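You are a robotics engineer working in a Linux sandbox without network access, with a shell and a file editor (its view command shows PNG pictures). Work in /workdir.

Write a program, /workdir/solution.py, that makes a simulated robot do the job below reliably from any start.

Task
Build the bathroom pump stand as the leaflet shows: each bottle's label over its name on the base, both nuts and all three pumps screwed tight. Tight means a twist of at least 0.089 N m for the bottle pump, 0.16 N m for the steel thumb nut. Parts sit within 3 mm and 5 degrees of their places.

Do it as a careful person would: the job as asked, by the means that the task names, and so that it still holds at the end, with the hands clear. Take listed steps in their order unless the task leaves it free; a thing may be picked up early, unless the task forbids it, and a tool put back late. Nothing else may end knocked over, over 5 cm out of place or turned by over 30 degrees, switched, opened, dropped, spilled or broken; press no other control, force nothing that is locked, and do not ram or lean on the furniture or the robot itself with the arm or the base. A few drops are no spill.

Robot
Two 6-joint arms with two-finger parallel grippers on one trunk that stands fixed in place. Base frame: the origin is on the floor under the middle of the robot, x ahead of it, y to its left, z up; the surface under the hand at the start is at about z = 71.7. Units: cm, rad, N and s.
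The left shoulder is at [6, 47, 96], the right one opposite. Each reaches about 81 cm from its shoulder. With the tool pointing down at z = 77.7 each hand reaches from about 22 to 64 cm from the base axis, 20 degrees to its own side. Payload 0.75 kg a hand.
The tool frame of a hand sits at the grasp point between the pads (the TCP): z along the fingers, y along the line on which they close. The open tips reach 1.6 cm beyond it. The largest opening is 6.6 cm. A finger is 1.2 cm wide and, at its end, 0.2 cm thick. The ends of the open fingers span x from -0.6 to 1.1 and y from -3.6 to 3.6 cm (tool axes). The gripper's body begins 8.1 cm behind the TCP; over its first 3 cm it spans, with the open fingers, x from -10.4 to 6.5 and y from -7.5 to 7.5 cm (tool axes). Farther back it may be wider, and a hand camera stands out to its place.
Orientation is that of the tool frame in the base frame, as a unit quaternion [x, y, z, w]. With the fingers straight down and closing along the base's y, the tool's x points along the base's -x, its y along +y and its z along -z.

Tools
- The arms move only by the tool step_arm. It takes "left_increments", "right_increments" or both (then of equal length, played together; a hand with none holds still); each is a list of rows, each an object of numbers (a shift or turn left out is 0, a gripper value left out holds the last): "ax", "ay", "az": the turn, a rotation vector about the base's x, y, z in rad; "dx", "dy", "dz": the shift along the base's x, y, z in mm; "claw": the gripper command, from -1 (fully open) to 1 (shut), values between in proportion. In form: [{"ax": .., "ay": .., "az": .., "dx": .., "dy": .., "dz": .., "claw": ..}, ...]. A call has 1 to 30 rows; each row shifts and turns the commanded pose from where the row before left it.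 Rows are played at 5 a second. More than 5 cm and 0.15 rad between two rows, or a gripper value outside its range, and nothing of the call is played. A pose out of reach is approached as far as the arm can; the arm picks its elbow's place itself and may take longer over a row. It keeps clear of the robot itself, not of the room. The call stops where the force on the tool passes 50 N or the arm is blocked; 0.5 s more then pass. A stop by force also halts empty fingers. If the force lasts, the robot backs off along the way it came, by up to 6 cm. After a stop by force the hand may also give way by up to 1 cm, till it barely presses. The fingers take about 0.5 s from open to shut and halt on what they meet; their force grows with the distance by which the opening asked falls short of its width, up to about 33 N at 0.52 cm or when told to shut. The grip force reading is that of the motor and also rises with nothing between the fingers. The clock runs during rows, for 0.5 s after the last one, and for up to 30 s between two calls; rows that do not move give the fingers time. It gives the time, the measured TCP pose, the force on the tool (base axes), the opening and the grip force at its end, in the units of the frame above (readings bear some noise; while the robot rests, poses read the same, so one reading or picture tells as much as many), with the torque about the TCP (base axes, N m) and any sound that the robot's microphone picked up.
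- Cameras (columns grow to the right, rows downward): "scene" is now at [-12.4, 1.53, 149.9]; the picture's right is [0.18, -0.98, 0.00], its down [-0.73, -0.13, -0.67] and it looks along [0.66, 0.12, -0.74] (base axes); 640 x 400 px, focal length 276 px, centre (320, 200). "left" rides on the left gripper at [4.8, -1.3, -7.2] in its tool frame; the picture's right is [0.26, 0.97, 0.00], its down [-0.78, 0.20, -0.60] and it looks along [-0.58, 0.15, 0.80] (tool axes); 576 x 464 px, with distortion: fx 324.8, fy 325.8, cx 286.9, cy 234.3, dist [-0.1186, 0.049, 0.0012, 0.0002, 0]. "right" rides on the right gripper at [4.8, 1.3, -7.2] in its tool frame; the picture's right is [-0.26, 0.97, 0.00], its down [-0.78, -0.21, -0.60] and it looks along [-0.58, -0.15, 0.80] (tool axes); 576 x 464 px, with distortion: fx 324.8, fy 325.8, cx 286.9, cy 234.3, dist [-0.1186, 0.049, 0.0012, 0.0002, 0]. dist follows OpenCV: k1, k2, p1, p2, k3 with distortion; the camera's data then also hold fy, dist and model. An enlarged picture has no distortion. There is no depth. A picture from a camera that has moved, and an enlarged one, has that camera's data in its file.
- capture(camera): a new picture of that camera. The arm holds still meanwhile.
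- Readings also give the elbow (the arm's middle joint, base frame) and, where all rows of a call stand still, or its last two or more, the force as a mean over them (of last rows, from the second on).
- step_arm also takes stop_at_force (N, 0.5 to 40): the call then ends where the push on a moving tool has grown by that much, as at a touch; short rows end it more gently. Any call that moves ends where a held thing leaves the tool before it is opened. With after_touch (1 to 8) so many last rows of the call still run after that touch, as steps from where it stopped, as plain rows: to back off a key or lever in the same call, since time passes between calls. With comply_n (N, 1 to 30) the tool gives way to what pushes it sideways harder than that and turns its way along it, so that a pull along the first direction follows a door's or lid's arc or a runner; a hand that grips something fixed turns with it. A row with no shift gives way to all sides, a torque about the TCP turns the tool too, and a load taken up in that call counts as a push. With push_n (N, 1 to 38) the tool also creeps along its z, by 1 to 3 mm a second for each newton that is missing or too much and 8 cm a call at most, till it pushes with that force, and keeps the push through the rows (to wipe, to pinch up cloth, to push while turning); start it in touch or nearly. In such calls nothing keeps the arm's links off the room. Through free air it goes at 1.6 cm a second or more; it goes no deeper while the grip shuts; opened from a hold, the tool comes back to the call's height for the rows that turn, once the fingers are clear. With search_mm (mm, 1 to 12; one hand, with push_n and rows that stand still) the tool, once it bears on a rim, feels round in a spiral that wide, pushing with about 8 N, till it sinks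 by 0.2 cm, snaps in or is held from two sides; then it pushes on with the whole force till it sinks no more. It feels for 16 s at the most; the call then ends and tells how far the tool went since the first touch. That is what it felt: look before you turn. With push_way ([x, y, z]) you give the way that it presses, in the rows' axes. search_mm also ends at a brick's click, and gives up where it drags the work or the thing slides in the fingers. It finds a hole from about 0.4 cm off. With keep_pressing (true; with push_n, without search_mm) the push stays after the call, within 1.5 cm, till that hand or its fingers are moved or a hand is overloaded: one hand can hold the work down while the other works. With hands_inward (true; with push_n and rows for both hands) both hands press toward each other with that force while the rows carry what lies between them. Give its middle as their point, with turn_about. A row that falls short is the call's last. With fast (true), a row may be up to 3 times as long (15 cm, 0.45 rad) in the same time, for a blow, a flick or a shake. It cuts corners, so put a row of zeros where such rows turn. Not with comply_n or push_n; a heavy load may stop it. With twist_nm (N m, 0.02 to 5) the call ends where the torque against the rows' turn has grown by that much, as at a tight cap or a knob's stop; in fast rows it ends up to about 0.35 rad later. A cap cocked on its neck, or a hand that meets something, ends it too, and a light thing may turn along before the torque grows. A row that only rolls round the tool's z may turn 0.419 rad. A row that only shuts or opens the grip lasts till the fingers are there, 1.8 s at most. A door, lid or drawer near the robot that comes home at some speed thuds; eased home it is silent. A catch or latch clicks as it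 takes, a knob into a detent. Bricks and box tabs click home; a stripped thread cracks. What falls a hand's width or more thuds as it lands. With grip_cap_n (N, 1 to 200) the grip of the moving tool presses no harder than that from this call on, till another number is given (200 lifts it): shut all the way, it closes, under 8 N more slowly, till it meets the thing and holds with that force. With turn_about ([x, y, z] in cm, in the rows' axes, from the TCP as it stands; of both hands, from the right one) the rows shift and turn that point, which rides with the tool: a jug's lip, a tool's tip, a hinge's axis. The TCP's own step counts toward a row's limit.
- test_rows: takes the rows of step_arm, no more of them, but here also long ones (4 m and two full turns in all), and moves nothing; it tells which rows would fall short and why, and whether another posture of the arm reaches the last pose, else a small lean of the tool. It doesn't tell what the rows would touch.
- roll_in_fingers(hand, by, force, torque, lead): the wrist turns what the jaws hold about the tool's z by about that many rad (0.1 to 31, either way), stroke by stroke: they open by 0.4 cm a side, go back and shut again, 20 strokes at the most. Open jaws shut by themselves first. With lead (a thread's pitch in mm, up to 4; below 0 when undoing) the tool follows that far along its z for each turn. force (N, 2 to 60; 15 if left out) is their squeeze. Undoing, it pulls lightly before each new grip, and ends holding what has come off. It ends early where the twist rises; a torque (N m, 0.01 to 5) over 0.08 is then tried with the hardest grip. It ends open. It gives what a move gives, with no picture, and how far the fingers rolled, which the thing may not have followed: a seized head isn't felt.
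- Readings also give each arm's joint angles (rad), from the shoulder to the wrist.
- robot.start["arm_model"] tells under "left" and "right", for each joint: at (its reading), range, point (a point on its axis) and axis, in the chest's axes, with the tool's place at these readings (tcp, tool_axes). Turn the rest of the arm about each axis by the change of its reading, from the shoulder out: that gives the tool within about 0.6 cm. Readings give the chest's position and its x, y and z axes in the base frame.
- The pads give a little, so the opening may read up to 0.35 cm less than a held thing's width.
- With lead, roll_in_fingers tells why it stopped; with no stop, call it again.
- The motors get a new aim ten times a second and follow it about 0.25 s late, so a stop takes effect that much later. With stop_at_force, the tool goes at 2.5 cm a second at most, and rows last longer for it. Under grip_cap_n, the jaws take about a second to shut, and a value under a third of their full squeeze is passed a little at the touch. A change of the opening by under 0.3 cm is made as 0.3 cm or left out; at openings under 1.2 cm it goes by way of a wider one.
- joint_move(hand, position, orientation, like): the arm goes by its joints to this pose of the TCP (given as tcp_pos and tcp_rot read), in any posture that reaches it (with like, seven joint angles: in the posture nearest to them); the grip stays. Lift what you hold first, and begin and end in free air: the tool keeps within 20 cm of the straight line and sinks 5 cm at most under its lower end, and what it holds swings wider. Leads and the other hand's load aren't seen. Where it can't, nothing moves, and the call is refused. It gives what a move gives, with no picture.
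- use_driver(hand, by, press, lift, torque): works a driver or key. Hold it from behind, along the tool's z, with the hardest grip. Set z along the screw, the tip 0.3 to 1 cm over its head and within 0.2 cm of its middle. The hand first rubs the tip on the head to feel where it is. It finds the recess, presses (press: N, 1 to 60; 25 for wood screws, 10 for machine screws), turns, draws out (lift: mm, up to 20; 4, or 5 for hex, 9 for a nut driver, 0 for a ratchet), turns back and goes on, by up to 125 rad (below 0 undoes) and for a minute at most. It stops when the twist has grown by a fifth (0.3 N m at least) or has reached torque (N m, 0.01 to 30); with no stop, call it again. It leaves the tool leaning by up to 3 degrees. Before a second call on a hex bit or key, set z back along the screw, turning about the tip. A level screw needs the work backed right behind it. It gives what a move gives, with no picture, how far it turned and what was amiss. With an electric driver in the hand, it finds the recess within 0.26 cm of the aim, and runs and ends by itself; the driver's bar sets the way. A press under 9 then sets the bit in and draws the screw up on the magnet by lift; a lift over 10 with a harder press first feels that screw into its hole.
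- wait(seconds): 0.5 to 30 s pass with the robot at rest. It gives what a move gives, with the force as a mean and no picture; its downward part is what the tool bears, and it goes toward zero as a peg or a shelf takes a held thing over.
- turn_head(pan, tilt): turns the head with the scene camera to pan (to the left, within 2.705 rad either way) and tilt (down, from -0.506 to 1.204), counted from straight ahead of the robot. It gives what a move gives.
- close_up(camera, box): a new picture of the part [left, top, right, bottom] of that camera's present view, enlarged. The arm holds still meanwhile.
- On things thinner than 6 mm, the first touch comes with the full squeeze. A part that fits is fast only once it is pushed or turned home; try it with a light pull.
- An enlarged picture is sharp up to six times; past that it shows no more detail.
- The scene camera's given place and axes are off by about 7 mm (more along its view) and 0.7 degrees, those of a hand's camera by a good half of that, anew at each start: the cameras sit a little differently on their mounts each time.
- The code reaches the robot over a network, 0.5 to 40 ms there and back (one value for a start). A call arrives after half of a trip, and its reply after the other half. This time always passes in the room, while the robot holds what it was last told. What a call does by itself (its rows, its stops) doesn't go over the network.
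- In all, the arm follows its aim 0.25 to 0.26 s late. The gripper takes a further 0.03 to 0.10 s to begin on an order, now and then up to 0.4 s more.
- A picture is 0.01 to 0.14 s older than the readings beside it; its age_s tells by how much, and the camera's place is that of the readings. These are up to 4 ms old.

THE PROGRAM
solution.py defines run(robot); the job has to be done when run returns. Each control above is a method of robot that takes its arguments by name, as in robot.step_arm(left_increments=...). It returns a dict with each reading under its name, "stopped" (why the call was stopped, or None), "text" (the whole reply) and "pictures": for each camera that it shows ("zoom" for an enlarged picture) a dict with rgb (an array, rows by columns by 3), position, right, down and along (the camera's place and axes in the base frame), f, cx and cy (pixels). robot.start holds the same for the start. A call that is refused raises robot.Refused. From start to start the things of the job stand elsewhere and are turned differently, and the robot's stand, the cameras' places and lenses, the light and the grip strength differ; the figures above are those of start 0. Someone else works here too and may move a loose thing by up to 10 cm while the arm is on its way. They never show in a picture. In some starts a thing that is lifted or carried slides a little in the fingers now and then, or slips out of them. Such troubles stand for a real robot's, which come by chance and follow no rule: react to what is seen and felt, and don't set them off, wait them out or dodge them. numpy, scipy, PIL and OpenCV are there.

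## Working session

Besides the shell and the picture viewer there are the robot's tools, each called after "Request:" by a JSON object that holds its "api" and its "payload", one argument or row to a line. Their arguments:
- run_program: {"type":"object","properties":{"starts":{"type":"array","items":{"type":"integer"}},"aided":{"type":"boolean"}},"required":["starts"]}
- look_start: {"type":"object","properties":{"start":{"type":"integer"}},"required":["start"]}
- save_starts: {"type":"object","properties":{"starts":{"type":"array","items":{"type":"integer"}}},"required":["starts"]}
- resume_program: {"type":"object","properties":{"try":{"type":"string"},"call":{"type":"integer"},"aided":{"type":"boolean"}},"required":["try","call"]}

Start 0 reads:
clock: 0.0
left_tcp_pos: [40.36, 25.9, 104.09]
left_tcp_rot: [0.0, 1.0, 0.005, -0.01]
left_wrist_force: [-0.4, 0.1, 0.1]
left_wrist_torque: [-0.02, 0.0, 0.0]
left_gripper_width: 6.59
left_grip_force: 0.1
left_joint angles: [0.55, 0.164, 0.0, 1.424, 0.002, 1.576, 0.548]
left_elbow: [15.19, 41.4, 124.59]
right_tcp_pos: [32.95, -12.48, 100.75]
right_tcp_rot: [-0.004, 1.0, -0.009, -0.007]
right_wrist_force: [0.0, -0.2, 0.2]
right_wrist_torque: [0.01, 0.04, 0.0]
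right_gripper_width: 6.59
right_grip_force: 0.0
right_joint angles: [0.908, 0.291, 0.0, 1.356, 0.0, 1.517, 0.901]
right_elbow: [14.8, -35.7, 123.01]
chest position: [-0.02, -0.01, 96.02]
chest axes: [[1.0, 0.0001, 0.0], [-0.0001, 1.0, 0.0], [0.0, 0.0, 1.0]]
head pan, tilt: [0.183, 0.834]
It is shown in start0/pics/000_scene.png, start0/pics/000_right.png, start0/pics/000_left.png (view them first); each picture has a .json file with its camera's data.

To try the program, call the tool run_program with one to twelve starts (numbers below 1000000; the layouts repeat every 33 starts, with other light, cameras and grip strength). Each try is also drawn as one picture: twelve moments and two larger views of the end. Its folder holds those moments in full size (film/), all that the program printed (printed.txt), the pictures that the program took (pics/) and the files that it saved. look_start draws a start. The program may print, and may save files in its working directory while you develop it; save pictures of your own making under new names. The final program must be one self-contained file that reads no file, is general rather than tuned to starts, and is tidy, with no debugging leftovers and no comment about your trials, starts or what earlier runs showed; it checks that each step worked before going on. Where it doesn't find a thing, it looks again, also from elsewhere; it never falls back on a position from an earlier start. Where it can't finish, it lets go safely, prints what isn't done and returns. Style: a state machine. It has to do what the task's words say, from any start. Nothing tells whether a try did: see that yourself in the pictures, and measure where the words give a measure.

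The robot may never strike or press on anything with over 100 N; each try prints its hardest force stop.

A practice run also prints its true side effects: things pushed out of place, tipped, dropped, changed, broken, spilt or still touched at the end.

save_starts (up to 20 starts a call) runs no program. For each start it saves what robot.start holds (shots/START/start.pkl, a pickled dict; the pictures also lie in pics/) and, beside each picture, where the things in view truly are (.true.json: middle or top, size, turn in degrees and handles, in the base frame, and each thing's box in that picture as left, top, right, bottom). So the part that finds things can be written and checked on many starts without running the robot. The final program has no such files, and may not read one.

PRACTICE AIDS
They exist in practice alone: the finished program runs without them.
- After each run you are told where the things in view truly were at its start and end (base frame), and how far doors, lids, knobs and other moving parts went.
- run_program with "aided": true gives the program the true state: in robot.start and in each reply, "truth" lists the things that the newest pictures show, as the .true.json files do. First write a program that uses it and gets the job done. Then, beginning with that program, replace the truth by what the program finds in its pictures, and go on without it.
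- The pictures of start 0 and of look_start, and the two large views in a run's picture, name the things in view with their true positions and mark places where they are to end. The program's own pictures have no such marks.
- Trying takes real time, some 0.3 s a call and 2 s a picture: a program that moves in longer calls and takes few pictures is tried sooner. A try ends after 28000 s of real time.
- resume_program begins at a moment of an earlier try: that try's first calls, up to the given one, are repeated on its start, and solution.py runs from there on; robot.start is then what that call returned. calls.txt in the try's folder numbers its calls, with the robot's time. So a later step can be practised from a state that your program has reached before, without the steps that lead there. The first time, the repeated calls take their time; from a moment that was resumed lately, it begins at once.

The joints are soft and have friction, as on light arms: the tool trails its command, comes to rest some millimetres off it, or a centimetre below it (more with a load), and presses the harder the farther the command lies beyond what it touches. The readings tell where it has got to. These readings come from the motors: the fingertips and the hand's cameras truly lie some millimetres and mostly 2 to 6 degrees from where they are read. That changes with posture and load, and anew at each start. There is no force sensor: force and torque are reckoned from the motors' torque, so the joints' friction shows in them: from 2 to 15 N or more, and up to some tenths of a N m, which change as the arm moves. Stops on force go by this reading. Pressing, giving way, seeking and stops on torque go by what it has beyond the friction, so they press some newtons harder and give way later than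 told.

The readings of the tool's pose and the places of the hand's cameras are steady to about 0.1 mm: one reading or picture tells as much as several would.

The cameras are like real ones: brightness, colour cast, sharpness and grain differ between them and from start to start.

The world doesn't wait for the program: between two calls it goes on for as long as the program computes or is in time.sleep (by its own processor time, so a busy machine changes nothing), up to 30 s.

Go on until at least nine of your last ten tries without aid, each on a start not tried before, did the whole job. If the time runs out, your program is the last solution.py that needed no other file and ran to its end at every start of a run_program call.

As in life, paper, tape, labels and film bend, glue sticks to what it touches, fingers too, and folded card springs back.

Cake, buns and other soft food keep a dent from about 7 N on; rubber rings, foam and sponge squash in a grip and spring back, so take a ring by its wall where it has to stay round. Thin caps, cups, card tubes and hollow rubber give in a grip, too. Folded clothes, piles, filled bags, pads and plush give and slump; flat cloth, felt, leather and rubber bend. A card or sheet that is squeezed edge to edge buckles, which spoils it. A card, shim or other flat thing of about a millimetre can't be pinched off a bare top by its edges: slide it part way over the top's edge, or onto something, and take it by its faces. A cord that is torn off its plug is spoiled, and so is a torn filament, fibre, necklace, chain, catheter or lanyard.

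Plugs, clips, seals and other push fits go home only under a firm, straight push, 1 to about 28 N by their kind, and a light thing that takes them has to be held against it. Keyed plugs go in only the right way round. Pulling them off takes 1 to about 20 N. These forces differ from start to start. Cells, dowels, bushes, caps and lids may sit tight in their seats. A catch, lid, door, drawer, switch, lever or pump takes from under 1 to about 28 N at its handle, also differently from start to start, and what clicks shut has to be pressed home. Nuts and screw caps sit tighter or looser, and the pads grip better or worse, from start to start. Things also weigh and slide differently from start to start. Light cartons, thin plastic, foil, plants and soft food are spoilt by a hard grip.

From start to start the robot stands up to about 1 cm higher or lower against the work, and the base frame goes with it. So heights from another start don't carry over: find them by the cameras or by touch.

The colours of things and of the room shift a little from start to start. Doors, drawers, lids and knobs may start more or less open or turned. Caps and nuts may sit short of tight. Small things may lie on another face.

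```bash
cd /workdir; ls -laR . | head -50; cat start0/pics/*.json; nproc; free -g; python3 -c "import cv2, scipy, numpy; print(cv2.__version__, scipy.__version__, numpy.__version__)"
```

```text
.:
total 16
drwxr-xr-x  4 agent agent 4096 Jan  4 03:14 .
drwxr-xr-x 22 root  root  4096 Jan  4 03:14 ..
drwxr-xr-x  2 agent agent 4096 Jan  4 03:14 pics
drwxr-xr-x  3 agent agent 4096 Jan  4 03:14 start0

./pics:
total 8
drwxr-xr-x 2 agent agent 4096 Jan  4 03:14 .
drwxr-xr-x 4 agent agent 4096 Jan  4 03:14 ..

./start0:
total 12
drwxr-xr-x 3 agent agent 4096 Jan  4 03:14 .
drwxr-xr-x 4 agent agent 4096 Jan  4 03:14 ..
drwxr-xr-x 2 agent agent 4096 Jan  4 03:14 pics

./start0/pics:
total 1184
drwxr-xr-x 2 agent agent   4096 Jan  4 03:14 .
drwxr-xr-x 3 agent agent   4096 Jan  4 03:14 ..
-rw-r--r-- 1 agent agent    272 Jan  1  1970 000_left.json
-rw-r--r-- 1 agent agent 425651 Jan  1  1970 000_left.png
-rw-r--r-- 1 agent agent    275 Jan  1  1970 000_right.json
-rw-r--r-- 1 agent agent 325895 Jan  1  1970 000_right.png
-rw-r--r-- 1 agent agent    194 Jan  1  1970 000_scene.json
-rw-r--r-- 1 agent agent 434886 Jan  1  1970 000_scene.png
{"position": [35.77, 24.59, 111.4], "right": [-0.2538, 0.9671, 0.0166], "down": [0.7874, 0.1967, 0.5843], "along": [0.5618, 0.1613, -0.8114], "f": 324.8, "cx": 286.9, "cy": 234.3, "fy": 325.8, "dist": [-0.1186, 0.049, 0.0012, 0.0002, 0], "model": "radial", "age_s": 0.021}{"position": [28.33, -11.13, 107.97], "right": [0.2501, 0.9681, -0.0199], "down": [0.7839, -0.1904, 0.591], "along": [0.5684, -0.1634, -0.8064], "f": 324.8, "cx": 286.9, "cy": 234.3, "fy": 325.8, "dist": [-0.1186, 0.049, 0.0012, 0.0002, 0], "model": "radial", "age_s": 0.027}{"position": [-12.4, 1.53, 149.9], "right": [0.1818, -0.9833, 0.0], "down": [-0.7286, -0.1347, -0.6716], "along":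 [0.6604, 0.1221, -0.7409], "f": 276.0, "cx": 320.0, "cy": 200.0, "age_s": 0.036}2
               total        used        free      shared  buff/cache   available
Mem:               3           0           3           0           0           3
Swap:              0           0           0
4.12.0 1.16.1 2.3.5
```

View /workdir/start0/pics/000_scene.png

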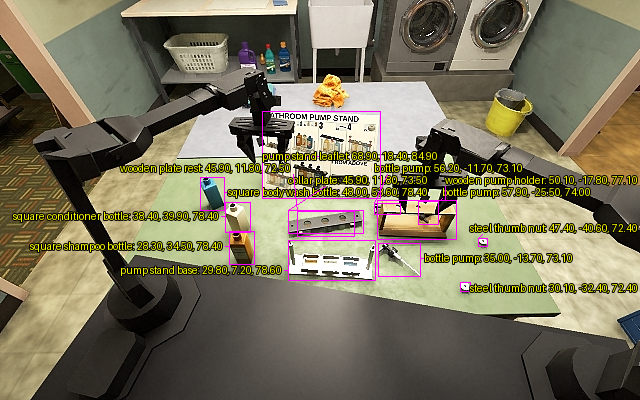

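View /workdir/start0/pics/000_right.png

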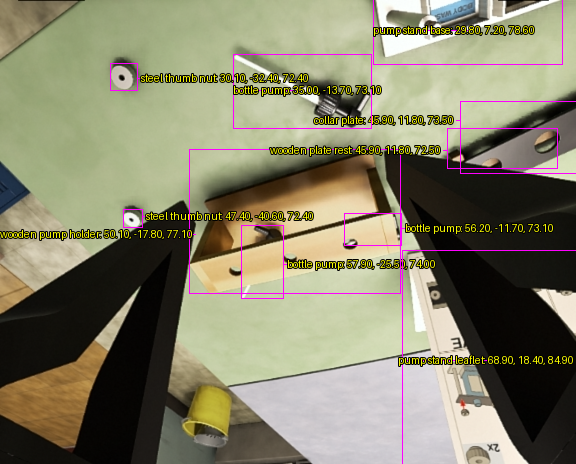

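View /workdir/start0/pics/000_left.png

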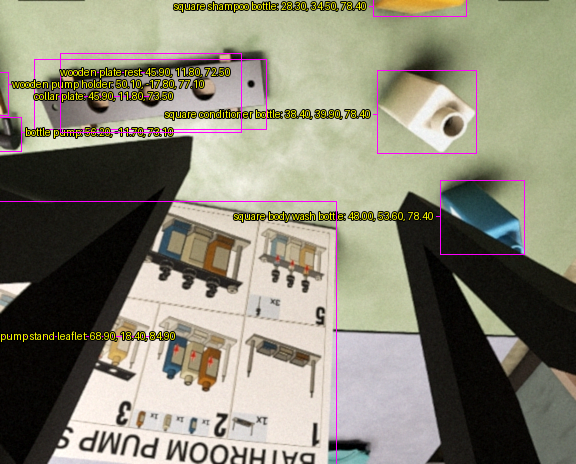

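Request:
{"api": "save_starts", "payload": {
  "starts": [0,1,2,3,4,5,6,7,8,9,10,11,12,13,14,15,16,17,18,19]
}}

```text
shots/0: start.pkl, pics/000_scene.true.json, pics/000_right.true.json, pics/000_left.true.json
shots/1: start.pkl, pics/000_scene.true.json, pics/000_right.true.json, pics/000_left.true.json
shots/2: start.pkl, pics/000_scene.true.json, pics/000_right.true.json, pics/000_left.true.json
shots/3: start.pkl, pics/000_scene.true.json, pics/000_right.true.json, pics/000_left.true.json
shots/4: start.pkl, pics/000_scene.true.json, pics/000_right.true.json, pics/000_left.true.json
shots/5: start.pkl, pics/000_scene.true.json, pics/000_right.true.json, pics/000_left.true.json
shots/6: start.pkl, pics/000_scene.true.json, pics/000_right.true.json, pics/000_left.true.json
shots/7: start.pkl, pics/000_scene.true.json, pics/000_right.true.json, pics/000_left.true.json
shots/8: start.pkl, pics/000_scene.true.json, pics/000_right.true.json, pics/000_left.true.json
shots/9: start.pkl, pics/000_scene.true.json, pics/000_right.true.json, pics/000_left.true.json
shots/10: start.pkl, pics/000_scene.true.json, pics/000_right.true.json, pics/000_left.true.json
shots/11: start.pkl, pics/000_scene.true.json, pics/000_right.true.json, pics/000_left.true.json
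shots/12: start.pkl, pics/000_scene.true.json, pics/000_right.true.json, pics/000_left.true.json
shots/13: start.pkl, pics/000_scene.true.json, pics/000_right.true.json, pics/000_left.true.json
shots/14: start.pkl, pics/000_scene.true.json, pics/000_right.true.json, pics/000_left.true.json
shots/15: start.pkl, pics/000_scene.true.json, pics/000_right.true.json, pics/000_left.true.json
shots/16: start.pkl, pics/000_scene.true.json, pics/000_right.true.json, pics/000_left.true.json
shots/17: start.pkl, pics/000_scene.true.json, pics/000_right.true.json, pics/000_left.true.json
shots/18: start.pkl, pics/000_scene.true.json, pics/000_right.true.json, pics/000_left.true.json
shots/19: start.pkl, pics/000_scene.true.json, pics/000_right.true.json, pics/000_left.true.json
```

```bash
cd /workdir; cat > solution.py <<'EOF'
import numpy as np, pickle
from PIL import Image
def run(robot):
    s=robot.start
    print({k:(v if k not in('pictures',) else list(v)) for k,v in s.items()})
    print([m for m in dir(robot)])
    r=robot.step_arm(left_increments=[dict(dy=40,dx=-20)]*5,right_increments=[dict(dy=-40,dx=-10)]*5)
    print({k:(v if k not in('pictures',) else list(v)) for k,v in r.items()})
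    for box in ([255,100,395,190],[260,110,325,155],[315,110,385,160],[260,150,325,200],[315,150,385,200],[280,200,385,290],[370,180,500,300],[180,160,290,280]):
        r=robot.close_up(camera='scene',box=box)
        print({k:(v if k not in('pictures',) else {a:{x:(y if x!='rgb' else y.shape) for x,y in b.items()} for a,b in v.items()}) for k,v in r.items() if k!='truth'})
EOF
```

```text
(no output)
```

Request:
{"api": "run_program", "payload": {
  "starts": [0],
  "aided": true
}}

```text
start 0: the program ran to its end; ended at 2 s after 9 calls; force stops 0; side effects: none; picture: runs/002_start0/film.png
truly, at the start (base frame, cm): pump stand base middle [29.8, 7.2, 78.6], turned -84.0 degrees; square shampoo bottle middle [28.3, 34.5, 78.4], turned -80.0 degrees; square conditioner bottle middle [38.4, 39.9, 78.4], turned 166.0 degrees; square body wash bottle middle [48.0, 53.6, 78.4], turned 44.0 degrees; collar plate middle [45.9, 11.8, 73.5], turned -69.0 degrees; bottle pump middle [57.9, -25.5, 74.0], turned -126.0 degrees; bottle pump middle [56.2, -11.7, 73.1], turned -173.0 degrees; bottle pump middle [35.0, -13.7, 73.1], turned 141.0 degrees; steel thumb nut middle [47.4, -40.6, 72.4], turned 93.0 degrees; steel thumb nut middle [30.1, -32.4, 72.4], turned -94.0 degrees; wooden pump holder middle [50.1, -17.8, 77.1], turned -82.0 degrees; wooden plate rest middle [45.9, 11.8, 72.5], turned -69.0 degrees; pump stand leaflet middle [68.9, 18.4, 84.9], turned -85.0 degrees
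truly, at the end (base frame, cm): pump stand base middle [29.8, 7.2, 78.6], turned -84.0 degrees; square shampoo bottle middle [28.3, 34.5, 78.4], turned -80.0 degrees; square conditioner bottle middle [38.4, 39.9, 78.4], turned 166.0 degrees; square body wash bottle middle [48.0, 53.6, 78.4], turned 44.0 degrees; collar plate middle [45.9, 11.8, 73.5], turned -69.0 degrees; bottle pump middle [57.9, -25.5, 74.0], turned -126.0 degrees; bottle pump middle [56.2, -11.7, 73.1], turned -173.0 degrees; bottle pump middle [35.0, -13.7, 73.1], turned 141.0 degrees; steel thumb nut middle [47.4, -40.6, 72.4], turned 93.0 degrees; steel thumb nut middle [30.1, -32.4, 72.4], turned -94.0 degrees; wooden pump holder middle [50.1, -17.8, 77.1], turned -82.0 degrees
564.4, 'cy': 800.0, 'age_s': 0.027, 'rgb': (400, 640, 3)}}}
{'stopped': None, 'text': '8.00 times; it has an f, cx and cy of its own', '8.00 times; it has an f, cx and cy of its own': '', 'pictures': {'zoom': {'position': array([-12.4 ,   1.53, 149.9 ]), 'right': array([ 0.1817, -0.9833,  0.    ]), 'down': array([-0.7286, -0.1347, -0.6716]), 'along': array([ 0.6604,  0.122 , -0.7409]), 'f': 2208.2, 'cx': 80.0, 'cy': 720.0, 'age_s': 0.034, 'rgb': (400, 640, 3)}}}
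{'stopped': None, 'text': '8.00 times; it has an f, cx and cy of its own', '8.00 times; it has an f, cx and cy of its own': '', 'pictures': {'zoom': {'position': array([-12.4 ,   1.53, 149.9 ]), 'right': array([ 0.1817, -0.9833,  0.    ]), 'down': array([-0.7286, -0.1347, -0.6716]), 'along': array([ 0.6604,  0.122 , -0.7409]), 'f': 2208.2, 'cx': 540.0, 'cy': 400.0, 'age_s': 0.05, 'rgb': (400, 640, 3)}}}
{'stopped': None, 'text': '8.00 times; it has an f, cx and cy of its own', '8.00 times; it has an f, cx and cy of its own': '', 'pictures': {'zoom': {'position': array([-12.4 ,   1.53, 149.9 ]), 'right': array([ 0.1817, -0.9833,  0.    ]), 'down': array([-0.7286, -0.1347, -0.6716]), 'along': array([ 0.6604,  0.122 , -0.7409]), 'f': 2208.2, 'cx': 80.0, 'cy': 400.0, 'age_s': 0.034, 'rgb': (400, 640, 3)}}}
{'stopped': None, 'text': '4.44 times; it has an f, cx and cy of its own', '4.44 times; it has an f, cx and cy of its own': '', 'pictures': {'zoom': {'position': array([-12.4 ,   1.53, 149.9 ]), 'right': array([ 0.1817, -0.9833,  0.    ]), 'down': array([-0.7286, -0.1347, -0.6716]), 'along': array([ 0.6604,  0.122 , -0.7409]), 'f': 1226.8, 'cx': 264.4, 'cy': 0.0, 'age_s': 0.051, 'rgb': (400, 640, 3)}}}
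{'stopped': None, 'text': '3.33 times; it has an f, cx and cy of its own', '3.33 times; it has an f, cx and cy of its own': '', 'pictures': {'zoom': {'position': array([-12.4 ,   1.53, 149.9 ]), 'right': array([ 0.1817, -0.9833,  0.    ]), 'down': array([-0.7286, -0.1347, -0.6716]), 'along': array([ 0.6604,  0.122 , -0.7409]), 'f': 920.1, 'cx': -63.3, 'cy': 66.7, 'age_s': 0.024, 'rgb': (400, 640, 3)}}}
{'stopped': None, 'text': '3.33 times; it has an f, cx and cy of its own', '3.33 times; it has an f, cx and cy of its own': '', 'pictures': {'zoom': {'position': array([-12.4 ,   1.53, 149.9 ]), 'right': array([ 0.1817, -0.9833,  0.    ]), 'down': array([-0.7286, -0.1347, -0.6716]), 'along': array([ 0.6604,  0.122 , -0.7409]), 'f': 920.1, 'cx': 603.3, 'cy': 133.3, 'age_s': 0.041, 'rgb': (400, 640, 3)}}}
```

```bash
cd /workdir; ls -R runs/002_start0; head -c 9000 runs/002_start0/printed.txt; cat runs/002_start0/calls.txt; cat shots/0/pics/000_scene.true.json
```

```text
runs/002_start0:
calls.txt
film
film.png
pics
printed.txt
solution.py

runs/002_start0/film:
00_0s.png
01_0s.png
02_0s.png
03_0s.png
04_0s.png
05_0s.png
06_2s.png
07_2s.png
08_2s.png
09_2s.png
10_2s.png
11_2s.png

runs/002_start0/pics:
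000_left.json
000_left.png
000_right.json
000_right.png
000_scene.json
000_scene.png
002_zoom.json
002_zoom.png
003_zoom.json
003_zoom.png
004_zoom.json
004_zoom.png
005_zoom.json
005_zoom.png
006_zoom.json
006_zoom.png
007_zoom.json
007_zoom.png
008_zoom.json
008_zoom.png
009_zoom.json
009_zoom.png
{'stopped': None, 'text': 'clock: 0.0\nleft_tcp_pos: [40.36, 25.9, 104.09]\nleft_tcp_rot: [0.0, 1.0, 0.005, -0.01]\nleft_wrist_force: [-0.4, 0.1, 0.1]\nleft_wrist_torque: [-0.02, 0.0, 0.0]\nleft_gripper_width: 6.59\nleft_grip_force: 0.1\nleft_joint angles: [0.55, 0.164, 0.0, 1.424, 0.002, 1.576, 0.548]\nleft_elbow: [15.19, 41.4, 124.59]\nright_tcp_pos: [32.95, -12.48, 100.75]\nright_tcp_rot: [-0.004, 1.0, -0.009, -0.007]\nright_wrist_force: [0.0, -0.2, 0.2]\nright_wrist_torque: [0.01, 0.04, 0.0]\nright_gripper_width: 6.59\nright_grip_force: 0.0\nright_joint angles: [0.908, 0.291, 0.0, 1.356, 0.0, 1.517, 0.901]\nright_elbow: [14.8, -35.7, 123.01]\nchest position: [-0.02, -0.01, 96.02]\nchest axes: [[1.0, 0.0001, 0.0], [-0.0001, 1.0, 0.0], [0.0, 0.0, 1.0]]\nhead pan, tilt: [0.183, 0.834]', 'clock': 0.0, 'left_tcp_pos': [40.36, 25.9, 104.09], 'left_tcp_rot': [0.0, 1.0, 0.005, -0.01], 'left_wrist_force': [-0.4, 0.1, 0.1], 'left_wrist_torque': [-0.02, 0.0, 0.0], 'left_gripper_width': 6.59, 'left_grip_force': 0.1, 'left_joint angles': [0.55, 0.164, 0.0, 1.424, 0.002, 1.576, 0.548], 'left_elbow': [15.19, 41.4, 124.59], 'right_tcp_pos': [32.95, -12.48, 100.75], 'right_tcp_rot': [-0.004, 1.0, -0.009, -0.007], 'right_wrist_force': [0.0, -0.2, 0.2], 'right_wrist_torque': [0.01, 0.04, 0.0], 'right_gripper_width': 6.59, 'right_grip_force': 0.0, 'right_joint angles': [0.908, 0.291, 0.0, 1.356, 0.0, 1.517, 0.901], 'right_elbow': [14.8, -35.7, 123.01], 'chest position': [-0.02, -0.01, 96.02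], 'chest axes': [[1.0, 0.0001, 0.0], [-0.0001, 1.0, 0.0], [0.0, 0.0, 1.0]], 'head pan, tilt': [0.183, 0.834], 'truth': [{'name': 'pump stand base', 'centre': [29.8, 7.2, 78.6], 'size': [25.6, 6.8, 13.8], 'yaw': -84.0, 'tilt': 0, 'foot_top_z': [71.7, 85.5]}, {'name': 'square shampoo bottle', 'centre': [28.3, 34.5, 78.4], 'size': [4.6, 4.6, 13.4], 'yaw': -80.0, 'tilt': 0, 'foot_top_z': [71.7, 85.1]}, {'name': 'square conditioner bottle', 'centre': [38.4, 39.9, 78.4], 'size': [4.6, 4.6, 13.4], 'yaw': 166.0, 'tilt': 0, 'foot_top_z': [71.7, 85.1]}, {'name': 'square body wash bottle', 'centre': [48.0, 53.6, 78.4], 'size': [4.6, 4.6, 13.4], 'yaw': 44.0, 'tilt': 0, 'foot_top_z': [71.7, 85.1]}, {'name': 'collar plate', 'centre': [45.9, 11.8, 73.5], 'size': [25.6, 4.8, 0.5], 'yaw': -69.0, 'tilt': 0, 'foot_top_z': [73.3, 73.8]}, {'name': 'bottle pump', 'centre': [57.9, -25.5, 74.0], 'size': [3.0, 4.4, 14.2], 'yaw': -126.0, 'tilt': 90, 'foot_top_z': [72.3, 75.6]}, {'name': 'bottle pump', 'centre': [56.2, -11.7, 73.1], 'size': [3.0, 4.4, 14.2], 'yaw': -173.0, 'tilt': 90, 'foot_top_z': [71.5, 74.8]}, {'name': 'bottle pump', 'centre': [35.0, -13.7, 73.1], 'size': [3.0, 4.4, 14.2], 'yaw': 141.0, 'tilt': 90, 'foot_top_z': [71.5, 74.8]}, {'name': 'steel thumb nut', 'centre': [47.4, -40.6, 72.4], 'size': [2.4, 2.4, 1.4], 'yaw': 93.0, 'tilt': 0, 'foot_top_z': [71.7, 73.1]}, {'name': 'steel thumb nut', 'centre': [30.1, -32.4, 72.4], 'size': [2.4, 2.4, 1.4], 'yaw': -94.0, 'tilt': 0, 'foot_top_z': [71.7, 73.1]}, {'name': 'wooden pump holder', 'centre': [50.1, -17.8, 77.1], 'size': [22.4, 9.0, 10.8], 'yaw': -82.0, 'tilt': 0, 'foot_top_z': [71.7, 82.5]}, {'name': 'wooden plate rest', 'centre': [45.9, 11.8, 72.5], 'size': [19.2, 6.4, 1.6], 'yaw': -69.0, 'tilt': 0, 'foot_top_z': [71.7, 73.3]}, {'name':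 'pump stand leaflet', 'centre': [68.9, 18.4, 84.9], 'size': [42.0, 19.3, 26.5], 'yaw': -85.0, 'tilt': 0, 'foot_top_z': [71.7, 98.2]}], 'pictures': ['scene', 'right', 'left'], 'arm_model': {'left': {'at': [0.55013, 0.16493, 0.0, 1.42471, 0.00192, 1.57656, 0.54838], 'range': [[-3.05433, 3.05433], [-1.81514, 1.22173], [0.0, 0.0], [0.03491, 3.10669], [-3.05433, 3.05433], [-1.8326, 2.19911], [-3.05433, 3.05433]], 'point': [[6.0, 47.0, -4.8], [6.0, 47.0, 0.0], [6.0, 47.0, 0.0], [15.2, 41.35, 28.62], [32.25, 30.9, 28.24], [40.77, 25.67, 28.05], [40.54, 25.79, 17.58]], 'axis': [[0.0, 0.0, -1.0], [0.5228, 0.8524, 0.0], [0.0, 0.0, 0.0], [0.5228, 0.8524, 0.0], [-0.8523, 0.5227, 0.0188], [0.5228, 0.8525, -0.0019], [0.022, -0.0112, 0.9997]], 'slides': [False, False, False, False, False, False, False], 'tcp': [40.34, 25.9, 8.08], 'tool_axes': [[-0.9998, 0.0008, 0.0212], [0.0011, 0.9999, 0.0112], [-0.0212, 0.0112, -0.9997]]}, 'right': {'at': [0.90757, 0.29199, 0.0, 1.35542, 0.00052, 1.51721, 0.89989], 'range': [[-3.05433, 3.05433], [-1.81514, 1.22173], [0.0, 0.0], [0.03491, 3.10669], [-3.05433, 3.05433], [-1.8326, 2.19911], [-3.05433, 3.05433]], 'point': [[6.0, -47.0, -4.81], [6.0, -47.0, 0.0], [6.0, -47.0, 0.0], [14.83, -35.7, 27.02], [27.11, -19.99, 25.48], [33.24, -12.13, 24.72], [33.09, -12.32, 14.25]], 'axis': [[0.0, 0.0, 1.0], [-0.788, 0.6157, 0.0], [0.0, 0.0, 0.0], [-0.788, 0.6157, 0.0], [0.6139, 0.7857, -0.0766], [-0.788, 0.6157, 0.0005], [-0.0146, -0.0179, -0.9997]], 'slides': [False, False, False, False, False, False, False], 'tcp': [32.96, -12.49, 4.75], 'tool_axes': [[-0.9999, -0.0068, 0.0139], [-0.007, 0.9998, -0.0178], [-0.0138, -0.0179, -0.9997]]}}}
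['Refused', '__class__', '__copy__', '__deepcopy__', '__delattr__', '__dict__', '__dir__', '__doc__', '__eq__', '__firstlineno__', '__format__', '__ge__', '__getattr__', '__getattribute__', '__getstate__', '__gt__', '__hash__', '__init__', '__init_subclass__', '__le__', '__lt__', '__module__', '__ne__', '__new__', '__reduce__', '__reduce_ex__', '__repr__', '__setattr__', '__sizeof__', '__static_attributes__', '__str__', '__subclasshook__', '__weakref__', '_answer', '_n', 'start']
{'stopped': None, 'text': "clock: 1.6\nleft_tcp_pos: [30.65, 45.77, 104.5]\nleft_tcp_rot: [0.0, 1.0, 0.0, -0.007]\nleft_wrist_force: [6.8, -0.7, 3.5]\nleft_wrist_torque: [0.03, -0.08, 0.1]\nleft_gripper_width: 6.59\nleft_grip_force: 0.1\nleft_joint angles: [0.049, -0.36, 0.0, 1.988, 0.0, 1.529, 0.049]\nleft_elbow: [0.99, 47.2, 126.18]\nright_tcp_pos: [28.17, -32.29, 101.13]\nright_tcp_rot: [-0.002, 1.0, -0.004, -0.007]\nright_wrist_force: [6.2, 4.0, 2.7]\nright_wrist_torque: [0.03, -0.03, -0.11]\nright_gripper_width: 6.59\nright_grip_force: 0.1\nright_joint angles: [0.585, -0.281, 0.0, 2.032, 0.002, 1.407, 0.579]\nright_elbow: [3.78, -48.4, 126.49]\nleft joints allow a turn about the tool's z of: [2.967, -2.967]\nright joints allow a turn about the tool's z of: [2.443, -3.491]\nchest position: [-0.02, -0.01, 96.02]\nchest axes: [[1.0, 0.0, 0.0], [0.0, 1.0, 0.0], [0.0, 0.0, 1.0]]\nhead pan, tilt: [0.183, 0.834]", 'clock': 1.6, 'left_tcp_pos': [30.65, 45.77, 104.5], 'left_tcp_rot': [0.0, 1.0, 0.0, -0.007], 'left_wrist_force': [6.8, -0.7, 3.5], 'left_wrist_torque': [0.03, -0.08, 0.1], 'left_gripper_width': 6.59, 'left_grip_force': 0.1, 'left_joint angles': [0.049, -0.36, 0.0, 1.988, 0.0, 1.529, 0.049], 'left_elbow': [0.99, 47.2, 126.18], 'right_tcp_pos': [28.17, -32.29, 101.13], 'right_tcp_rot': [-0.002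, 1.0, -0.004, -0.007], 'right_wrist_force': [6.2, 4.0, 2.7], 'right_wrist_torque': [0.03, -0.03, -0.11], 'right_gripper_width': 6.59, 'right_grip_force': 0.1, 'right_joint angles': [0.585, -0.281, 0.0, 2.032, 0.002, 1.407, 0.579], 'right_elbow': [3.78, -48.4, 126.49], "left joints allow a turn about the tool's z of": [2.967, -2.967], "right joints allow a turn about the tool's z of": [2.443, -3.491], 'chest position': [-0.02, -0.01, 96.02], 'chest axes': [[1.0, 0.0, 0.0], [0.0, 1.0, 0.0], [0.0, 0.0, 1.0]], 'head pan, tilt': [0.183, 0.834], 'truth': [{'name': 'pump stand base', 'centre': [29.8, 7.2, 78.6], 'size': [25.6, 6.8, 13.8], 'yaw': -84.0, 'tilt': 0, 'foot_top_z': [71.7, 85.5]}, {'name': 'square shampoo bottle', 'centre': [28.3, 34.5, 78.4], 'size': [4.6, 4.6, 13.4], 'yaw': -80.0, 'tilt': 0, 'foot_top_z': [71.7, 85.1]}, {'name': 'square conditioner bottle', 'centre': [38.4, 39.9, 78.4], 'size': [4.6, 4.6, 13.4], 'yaw': 166.0, 'tilt': 0, 'foot_top_z': [71.7, 85.1]}, {'name': 'square body wash bottle', 'centre': [48.0, 53.6, 78.4], 'size': [4.6, 4.6, 13.4], 'yaw': 44.0, 'tilt': 0, 'foot_top_z': [71.7, 85.1]}, {'name': 'collar plate', 'centre': [45.9, 11.8, 73.5], 'size': [25.6, 4.8, 0.5], 'yaw': -69.0, 'tilt': 0, 'foot_top_z': [73.3, 73.8]}, {'name': 'bottle pump', 'centre': [57.9, -25.5, 74.0], 'size': [3.0, 4.4, 14.2], 'yaw': -126.0, 'tilt': 90, 'foot_top_z': [72.3, 75.6]}, {'name': 'bottle pump', 'centre': [56.2, -11.7, 73.1], 'size': [3.0, 4.4, 14.2], 'yaw': -173.0, 'tilt': 90, 'foot_top_z': [71.5, 74.8]}, {'name': 'bottle pump', 'centre': [35.0, -13.7, 73.1], 'size': [3.0, 4.4, 14.2], 'yaw': 141.0, 'tilt': 90, 'foot_top_z': [71.5, 74.8]}, {'name': 'steel thumb nut', 'centre': [47.4, -40.6, 72.4], 'size': [2.4, 2.4, 1.4], 'yaw': 93.0, 'tilt': 0, 'foot_top_z': [71.7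, 73.1]}, {'name': 'steel thumb nut', 'centre': [30.1, -32.4, 72.4], 'size': [2.4, 2.4, 1.4], 'yaw': -94.0, 'tilt': 0, 'foot_top_z': [71.7, 73.1]}, {'name': 'wooden pump holder', 'centre': [50.1, -17.8, 77.1], 'size': [22.4, 9.0, 10.8], 'yaw': -82.0, 'tilt': 0, 'foot_top_z': [71.7, 82.5]}], 'pictures': []}
{'stopped': None, 'text': '4.44 times; it has an f, cx and cy of its own', '4.44 times; it has an1 1.6 s step_arm
2 1.6 s close_up
3 1.6 s close_up
4 1.7 s close_up
5 1.7 s close_up
6 1.8 s close_up
7 1.8 s close_up
8 1.9 s close_up
9 1.9 s close_up
{"time_s": 0.0, "things": [{"name": "pump stand base", "centre": [29.8, 7.2, 78.6], "size": [25.6, 6.8, 13.8], "yaw": -84.0, "tilt": 0, "foot_top_z": [71.7, 85.5], "box": [288, 240, 375, 280]}, {"name": "square shampoo bottle", "centre": [28.3, 34.5, 78.4], "size": [4.6, 4.6, 13.4], "yaw": -80.0, "tilt": 0, "foot_top_z": [71.7, 85.1], "box": [229, 231, 254, 264]}, {"name": "square conditioner bottle", "centre": [38.4, 39.9, 78.4], "size": [4.6, 4.6, 13.4], "yaw": 166.0, "tilt": 0, "foot_top_z": [71.7, 85.1], "box": [225, 202, 250, 232]}, {"name": "square body wash bottle", "centre": [48.0, 53.6, 78.4], "size": [4.6, 4.6, 13.4], "yaw": 44.0, "tilt": 0, "foot_top_z": [71.7, 85.1], "box": [200, 177, 224, 210]}, {"name": "collar plate", "centre": [45.9, 11.8, 73.5], "size": [25.6, 4.8, 0.5], "yaw": -69.0, "tilt": 0, "foot_top_z": [73.3, 73.8], "box": [288, 210, 363, 233]}, {"name": "bottle pump", "centre": [57.9, -25.5, 74.0], "size": [3.0, 4.4, 14.2], "yaw": -126.0, "tilt": 90, "foot_top_z": [72.3, 75.6], "box": [418, 201, 438, 224]}, {"name": "bottle pump", "centre": [56.2, -11.7, 73.1], "size": [3.0, 4.4, 14.2], "yaw": -173.0, "tilt": 90, "foot_top_z": [71.5, 74.8], "box": [374, 203, 400, 214]}, {"name": "bottle pump", "centre":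 [35.0, -13.7, 73.1], "size": [3.0, 4.4, 14.2], "yaw": 141.0, "tilt": 90, "foot_top_z": [71.5, 74.8], "box": [378, 243, 420, 276]}, {"name": "steel thumb nut", "centre": [47.4, -40.6, 72.4], "size": [2.4, 2.4, 1.4], "yaw": 93.0, "tilt": 0, "foot_top_z": [71.7, 73.1], "box": [478, 238, 487, 246]}, {"name": "steel thumb nut", "centre": [30.1, -32.4, 72.4], "size": [2.4, 2.4, 1.4], "yaw": -94.0, "tilt": 0, "foot_top_z": [71.7, 73.1], "box": [460, 282, 470, 291]}, {"name": "wooden pump holder", "centre": [50.1, -17.8, 77.1], "size": [22.4, 9.0, 10.8], "yaw": -82.0, "tilt": 0, "foot_top_z": [71.7, 82.5], "box": [377, 200, 456, 239]}, {"name": "wooden plate rest", "centre": [45.9, 11.8, 72.5], "size": [19.2, 6.4, 1.6], "yaw": -69.0, "tilt": 0, "foot_top_z": [71.7, 73.3], "box": [297, 211, 354, 236]}, {"name": "pump stand leaflet", "centre": [68.9, 18.4, 84.9], "size": [42.0, 19.3, 26.5], "yaw": -85.0, "tilt": 0, "foot_top_z": [71.7, 98.2], "box": [262, 111, 380, 198]}]}
```

View /workdir/runs/002_start0/film.png

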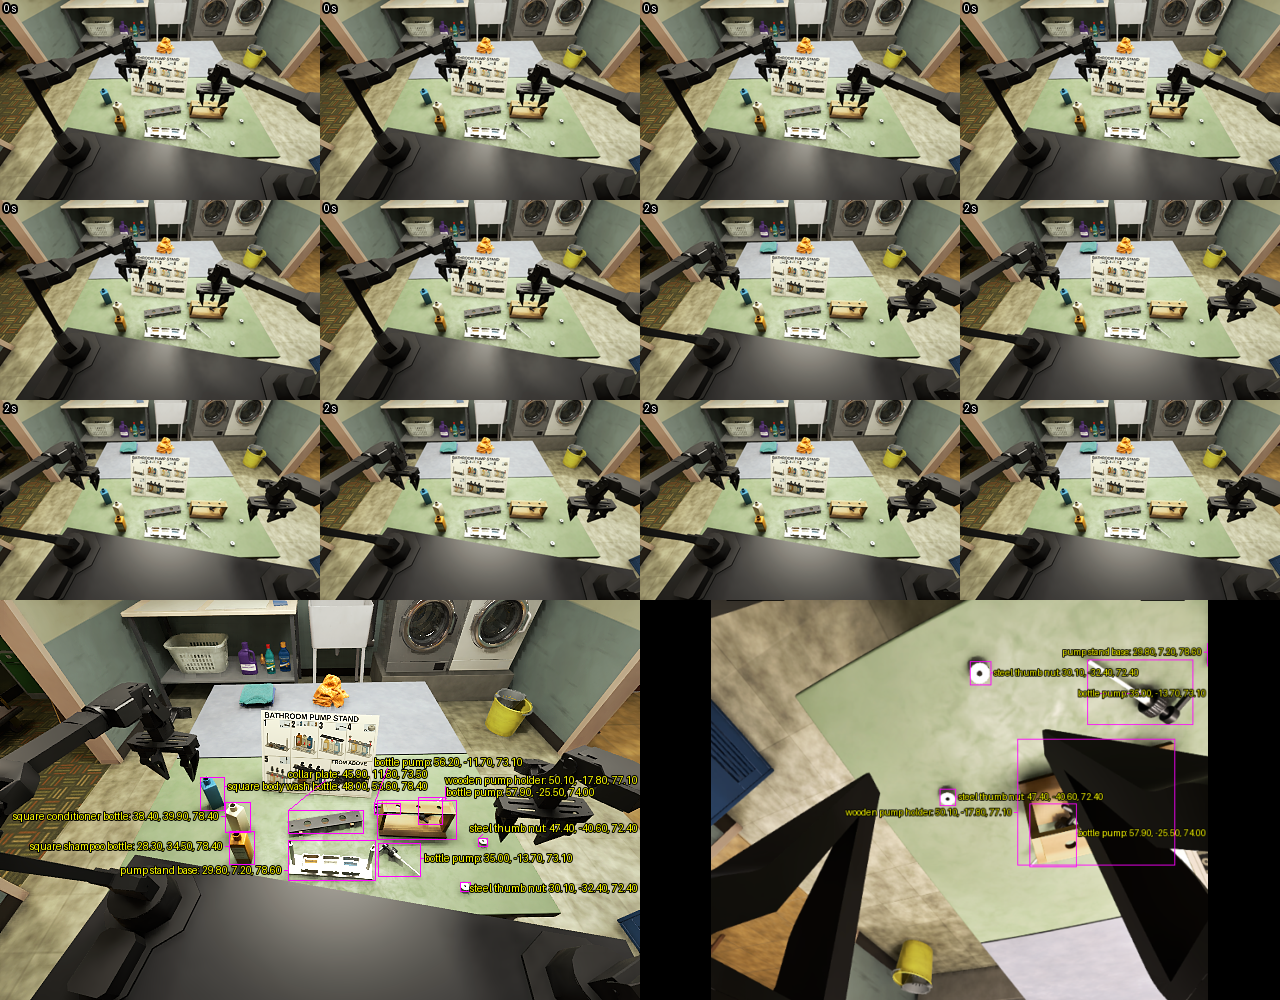

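```bash
cd /workdir; mkdir -p tools v; cat > tools/mont.py <<'EOF'
import sys
from PIL import Image, ImageDraw
def mont(files,out,cols=2,scale=1.0):
    ims=[Image.open(f).convert('RGB') for f in files]
    ims=[i.resize((int(i.width*scale),int(i.height*scale)),Image.LANCZOS) for i in ims]
    w=max(i.width for i in ims);h=max(i.height for i in ims)
    rows=(len(ims)+cols-1)//cols
    M=Image.new('RGB',(w*cols,h*rows))
    for k,i in enumerate(ims):
        M.paste(i,((k%cols)*w,(k//cols)*h))
        ImageDraw.Draw(M).text(((k%cols)*w+3,(k//cols)*h+3),'/'.join(files[k].split('/')[-3:]),fill=(255,0,255))
    M.save(out)
if __name__=='__main__':
    mont(sys.argv[4:],sys.argv[1],int(sys.argv[2]),float(sys.argv[3]))
EOF
python3 tools/mont.py v/a.png 2 1 runs/002_start0/pics/00[2-9]_zoom.png
```

```text
(no output)
```

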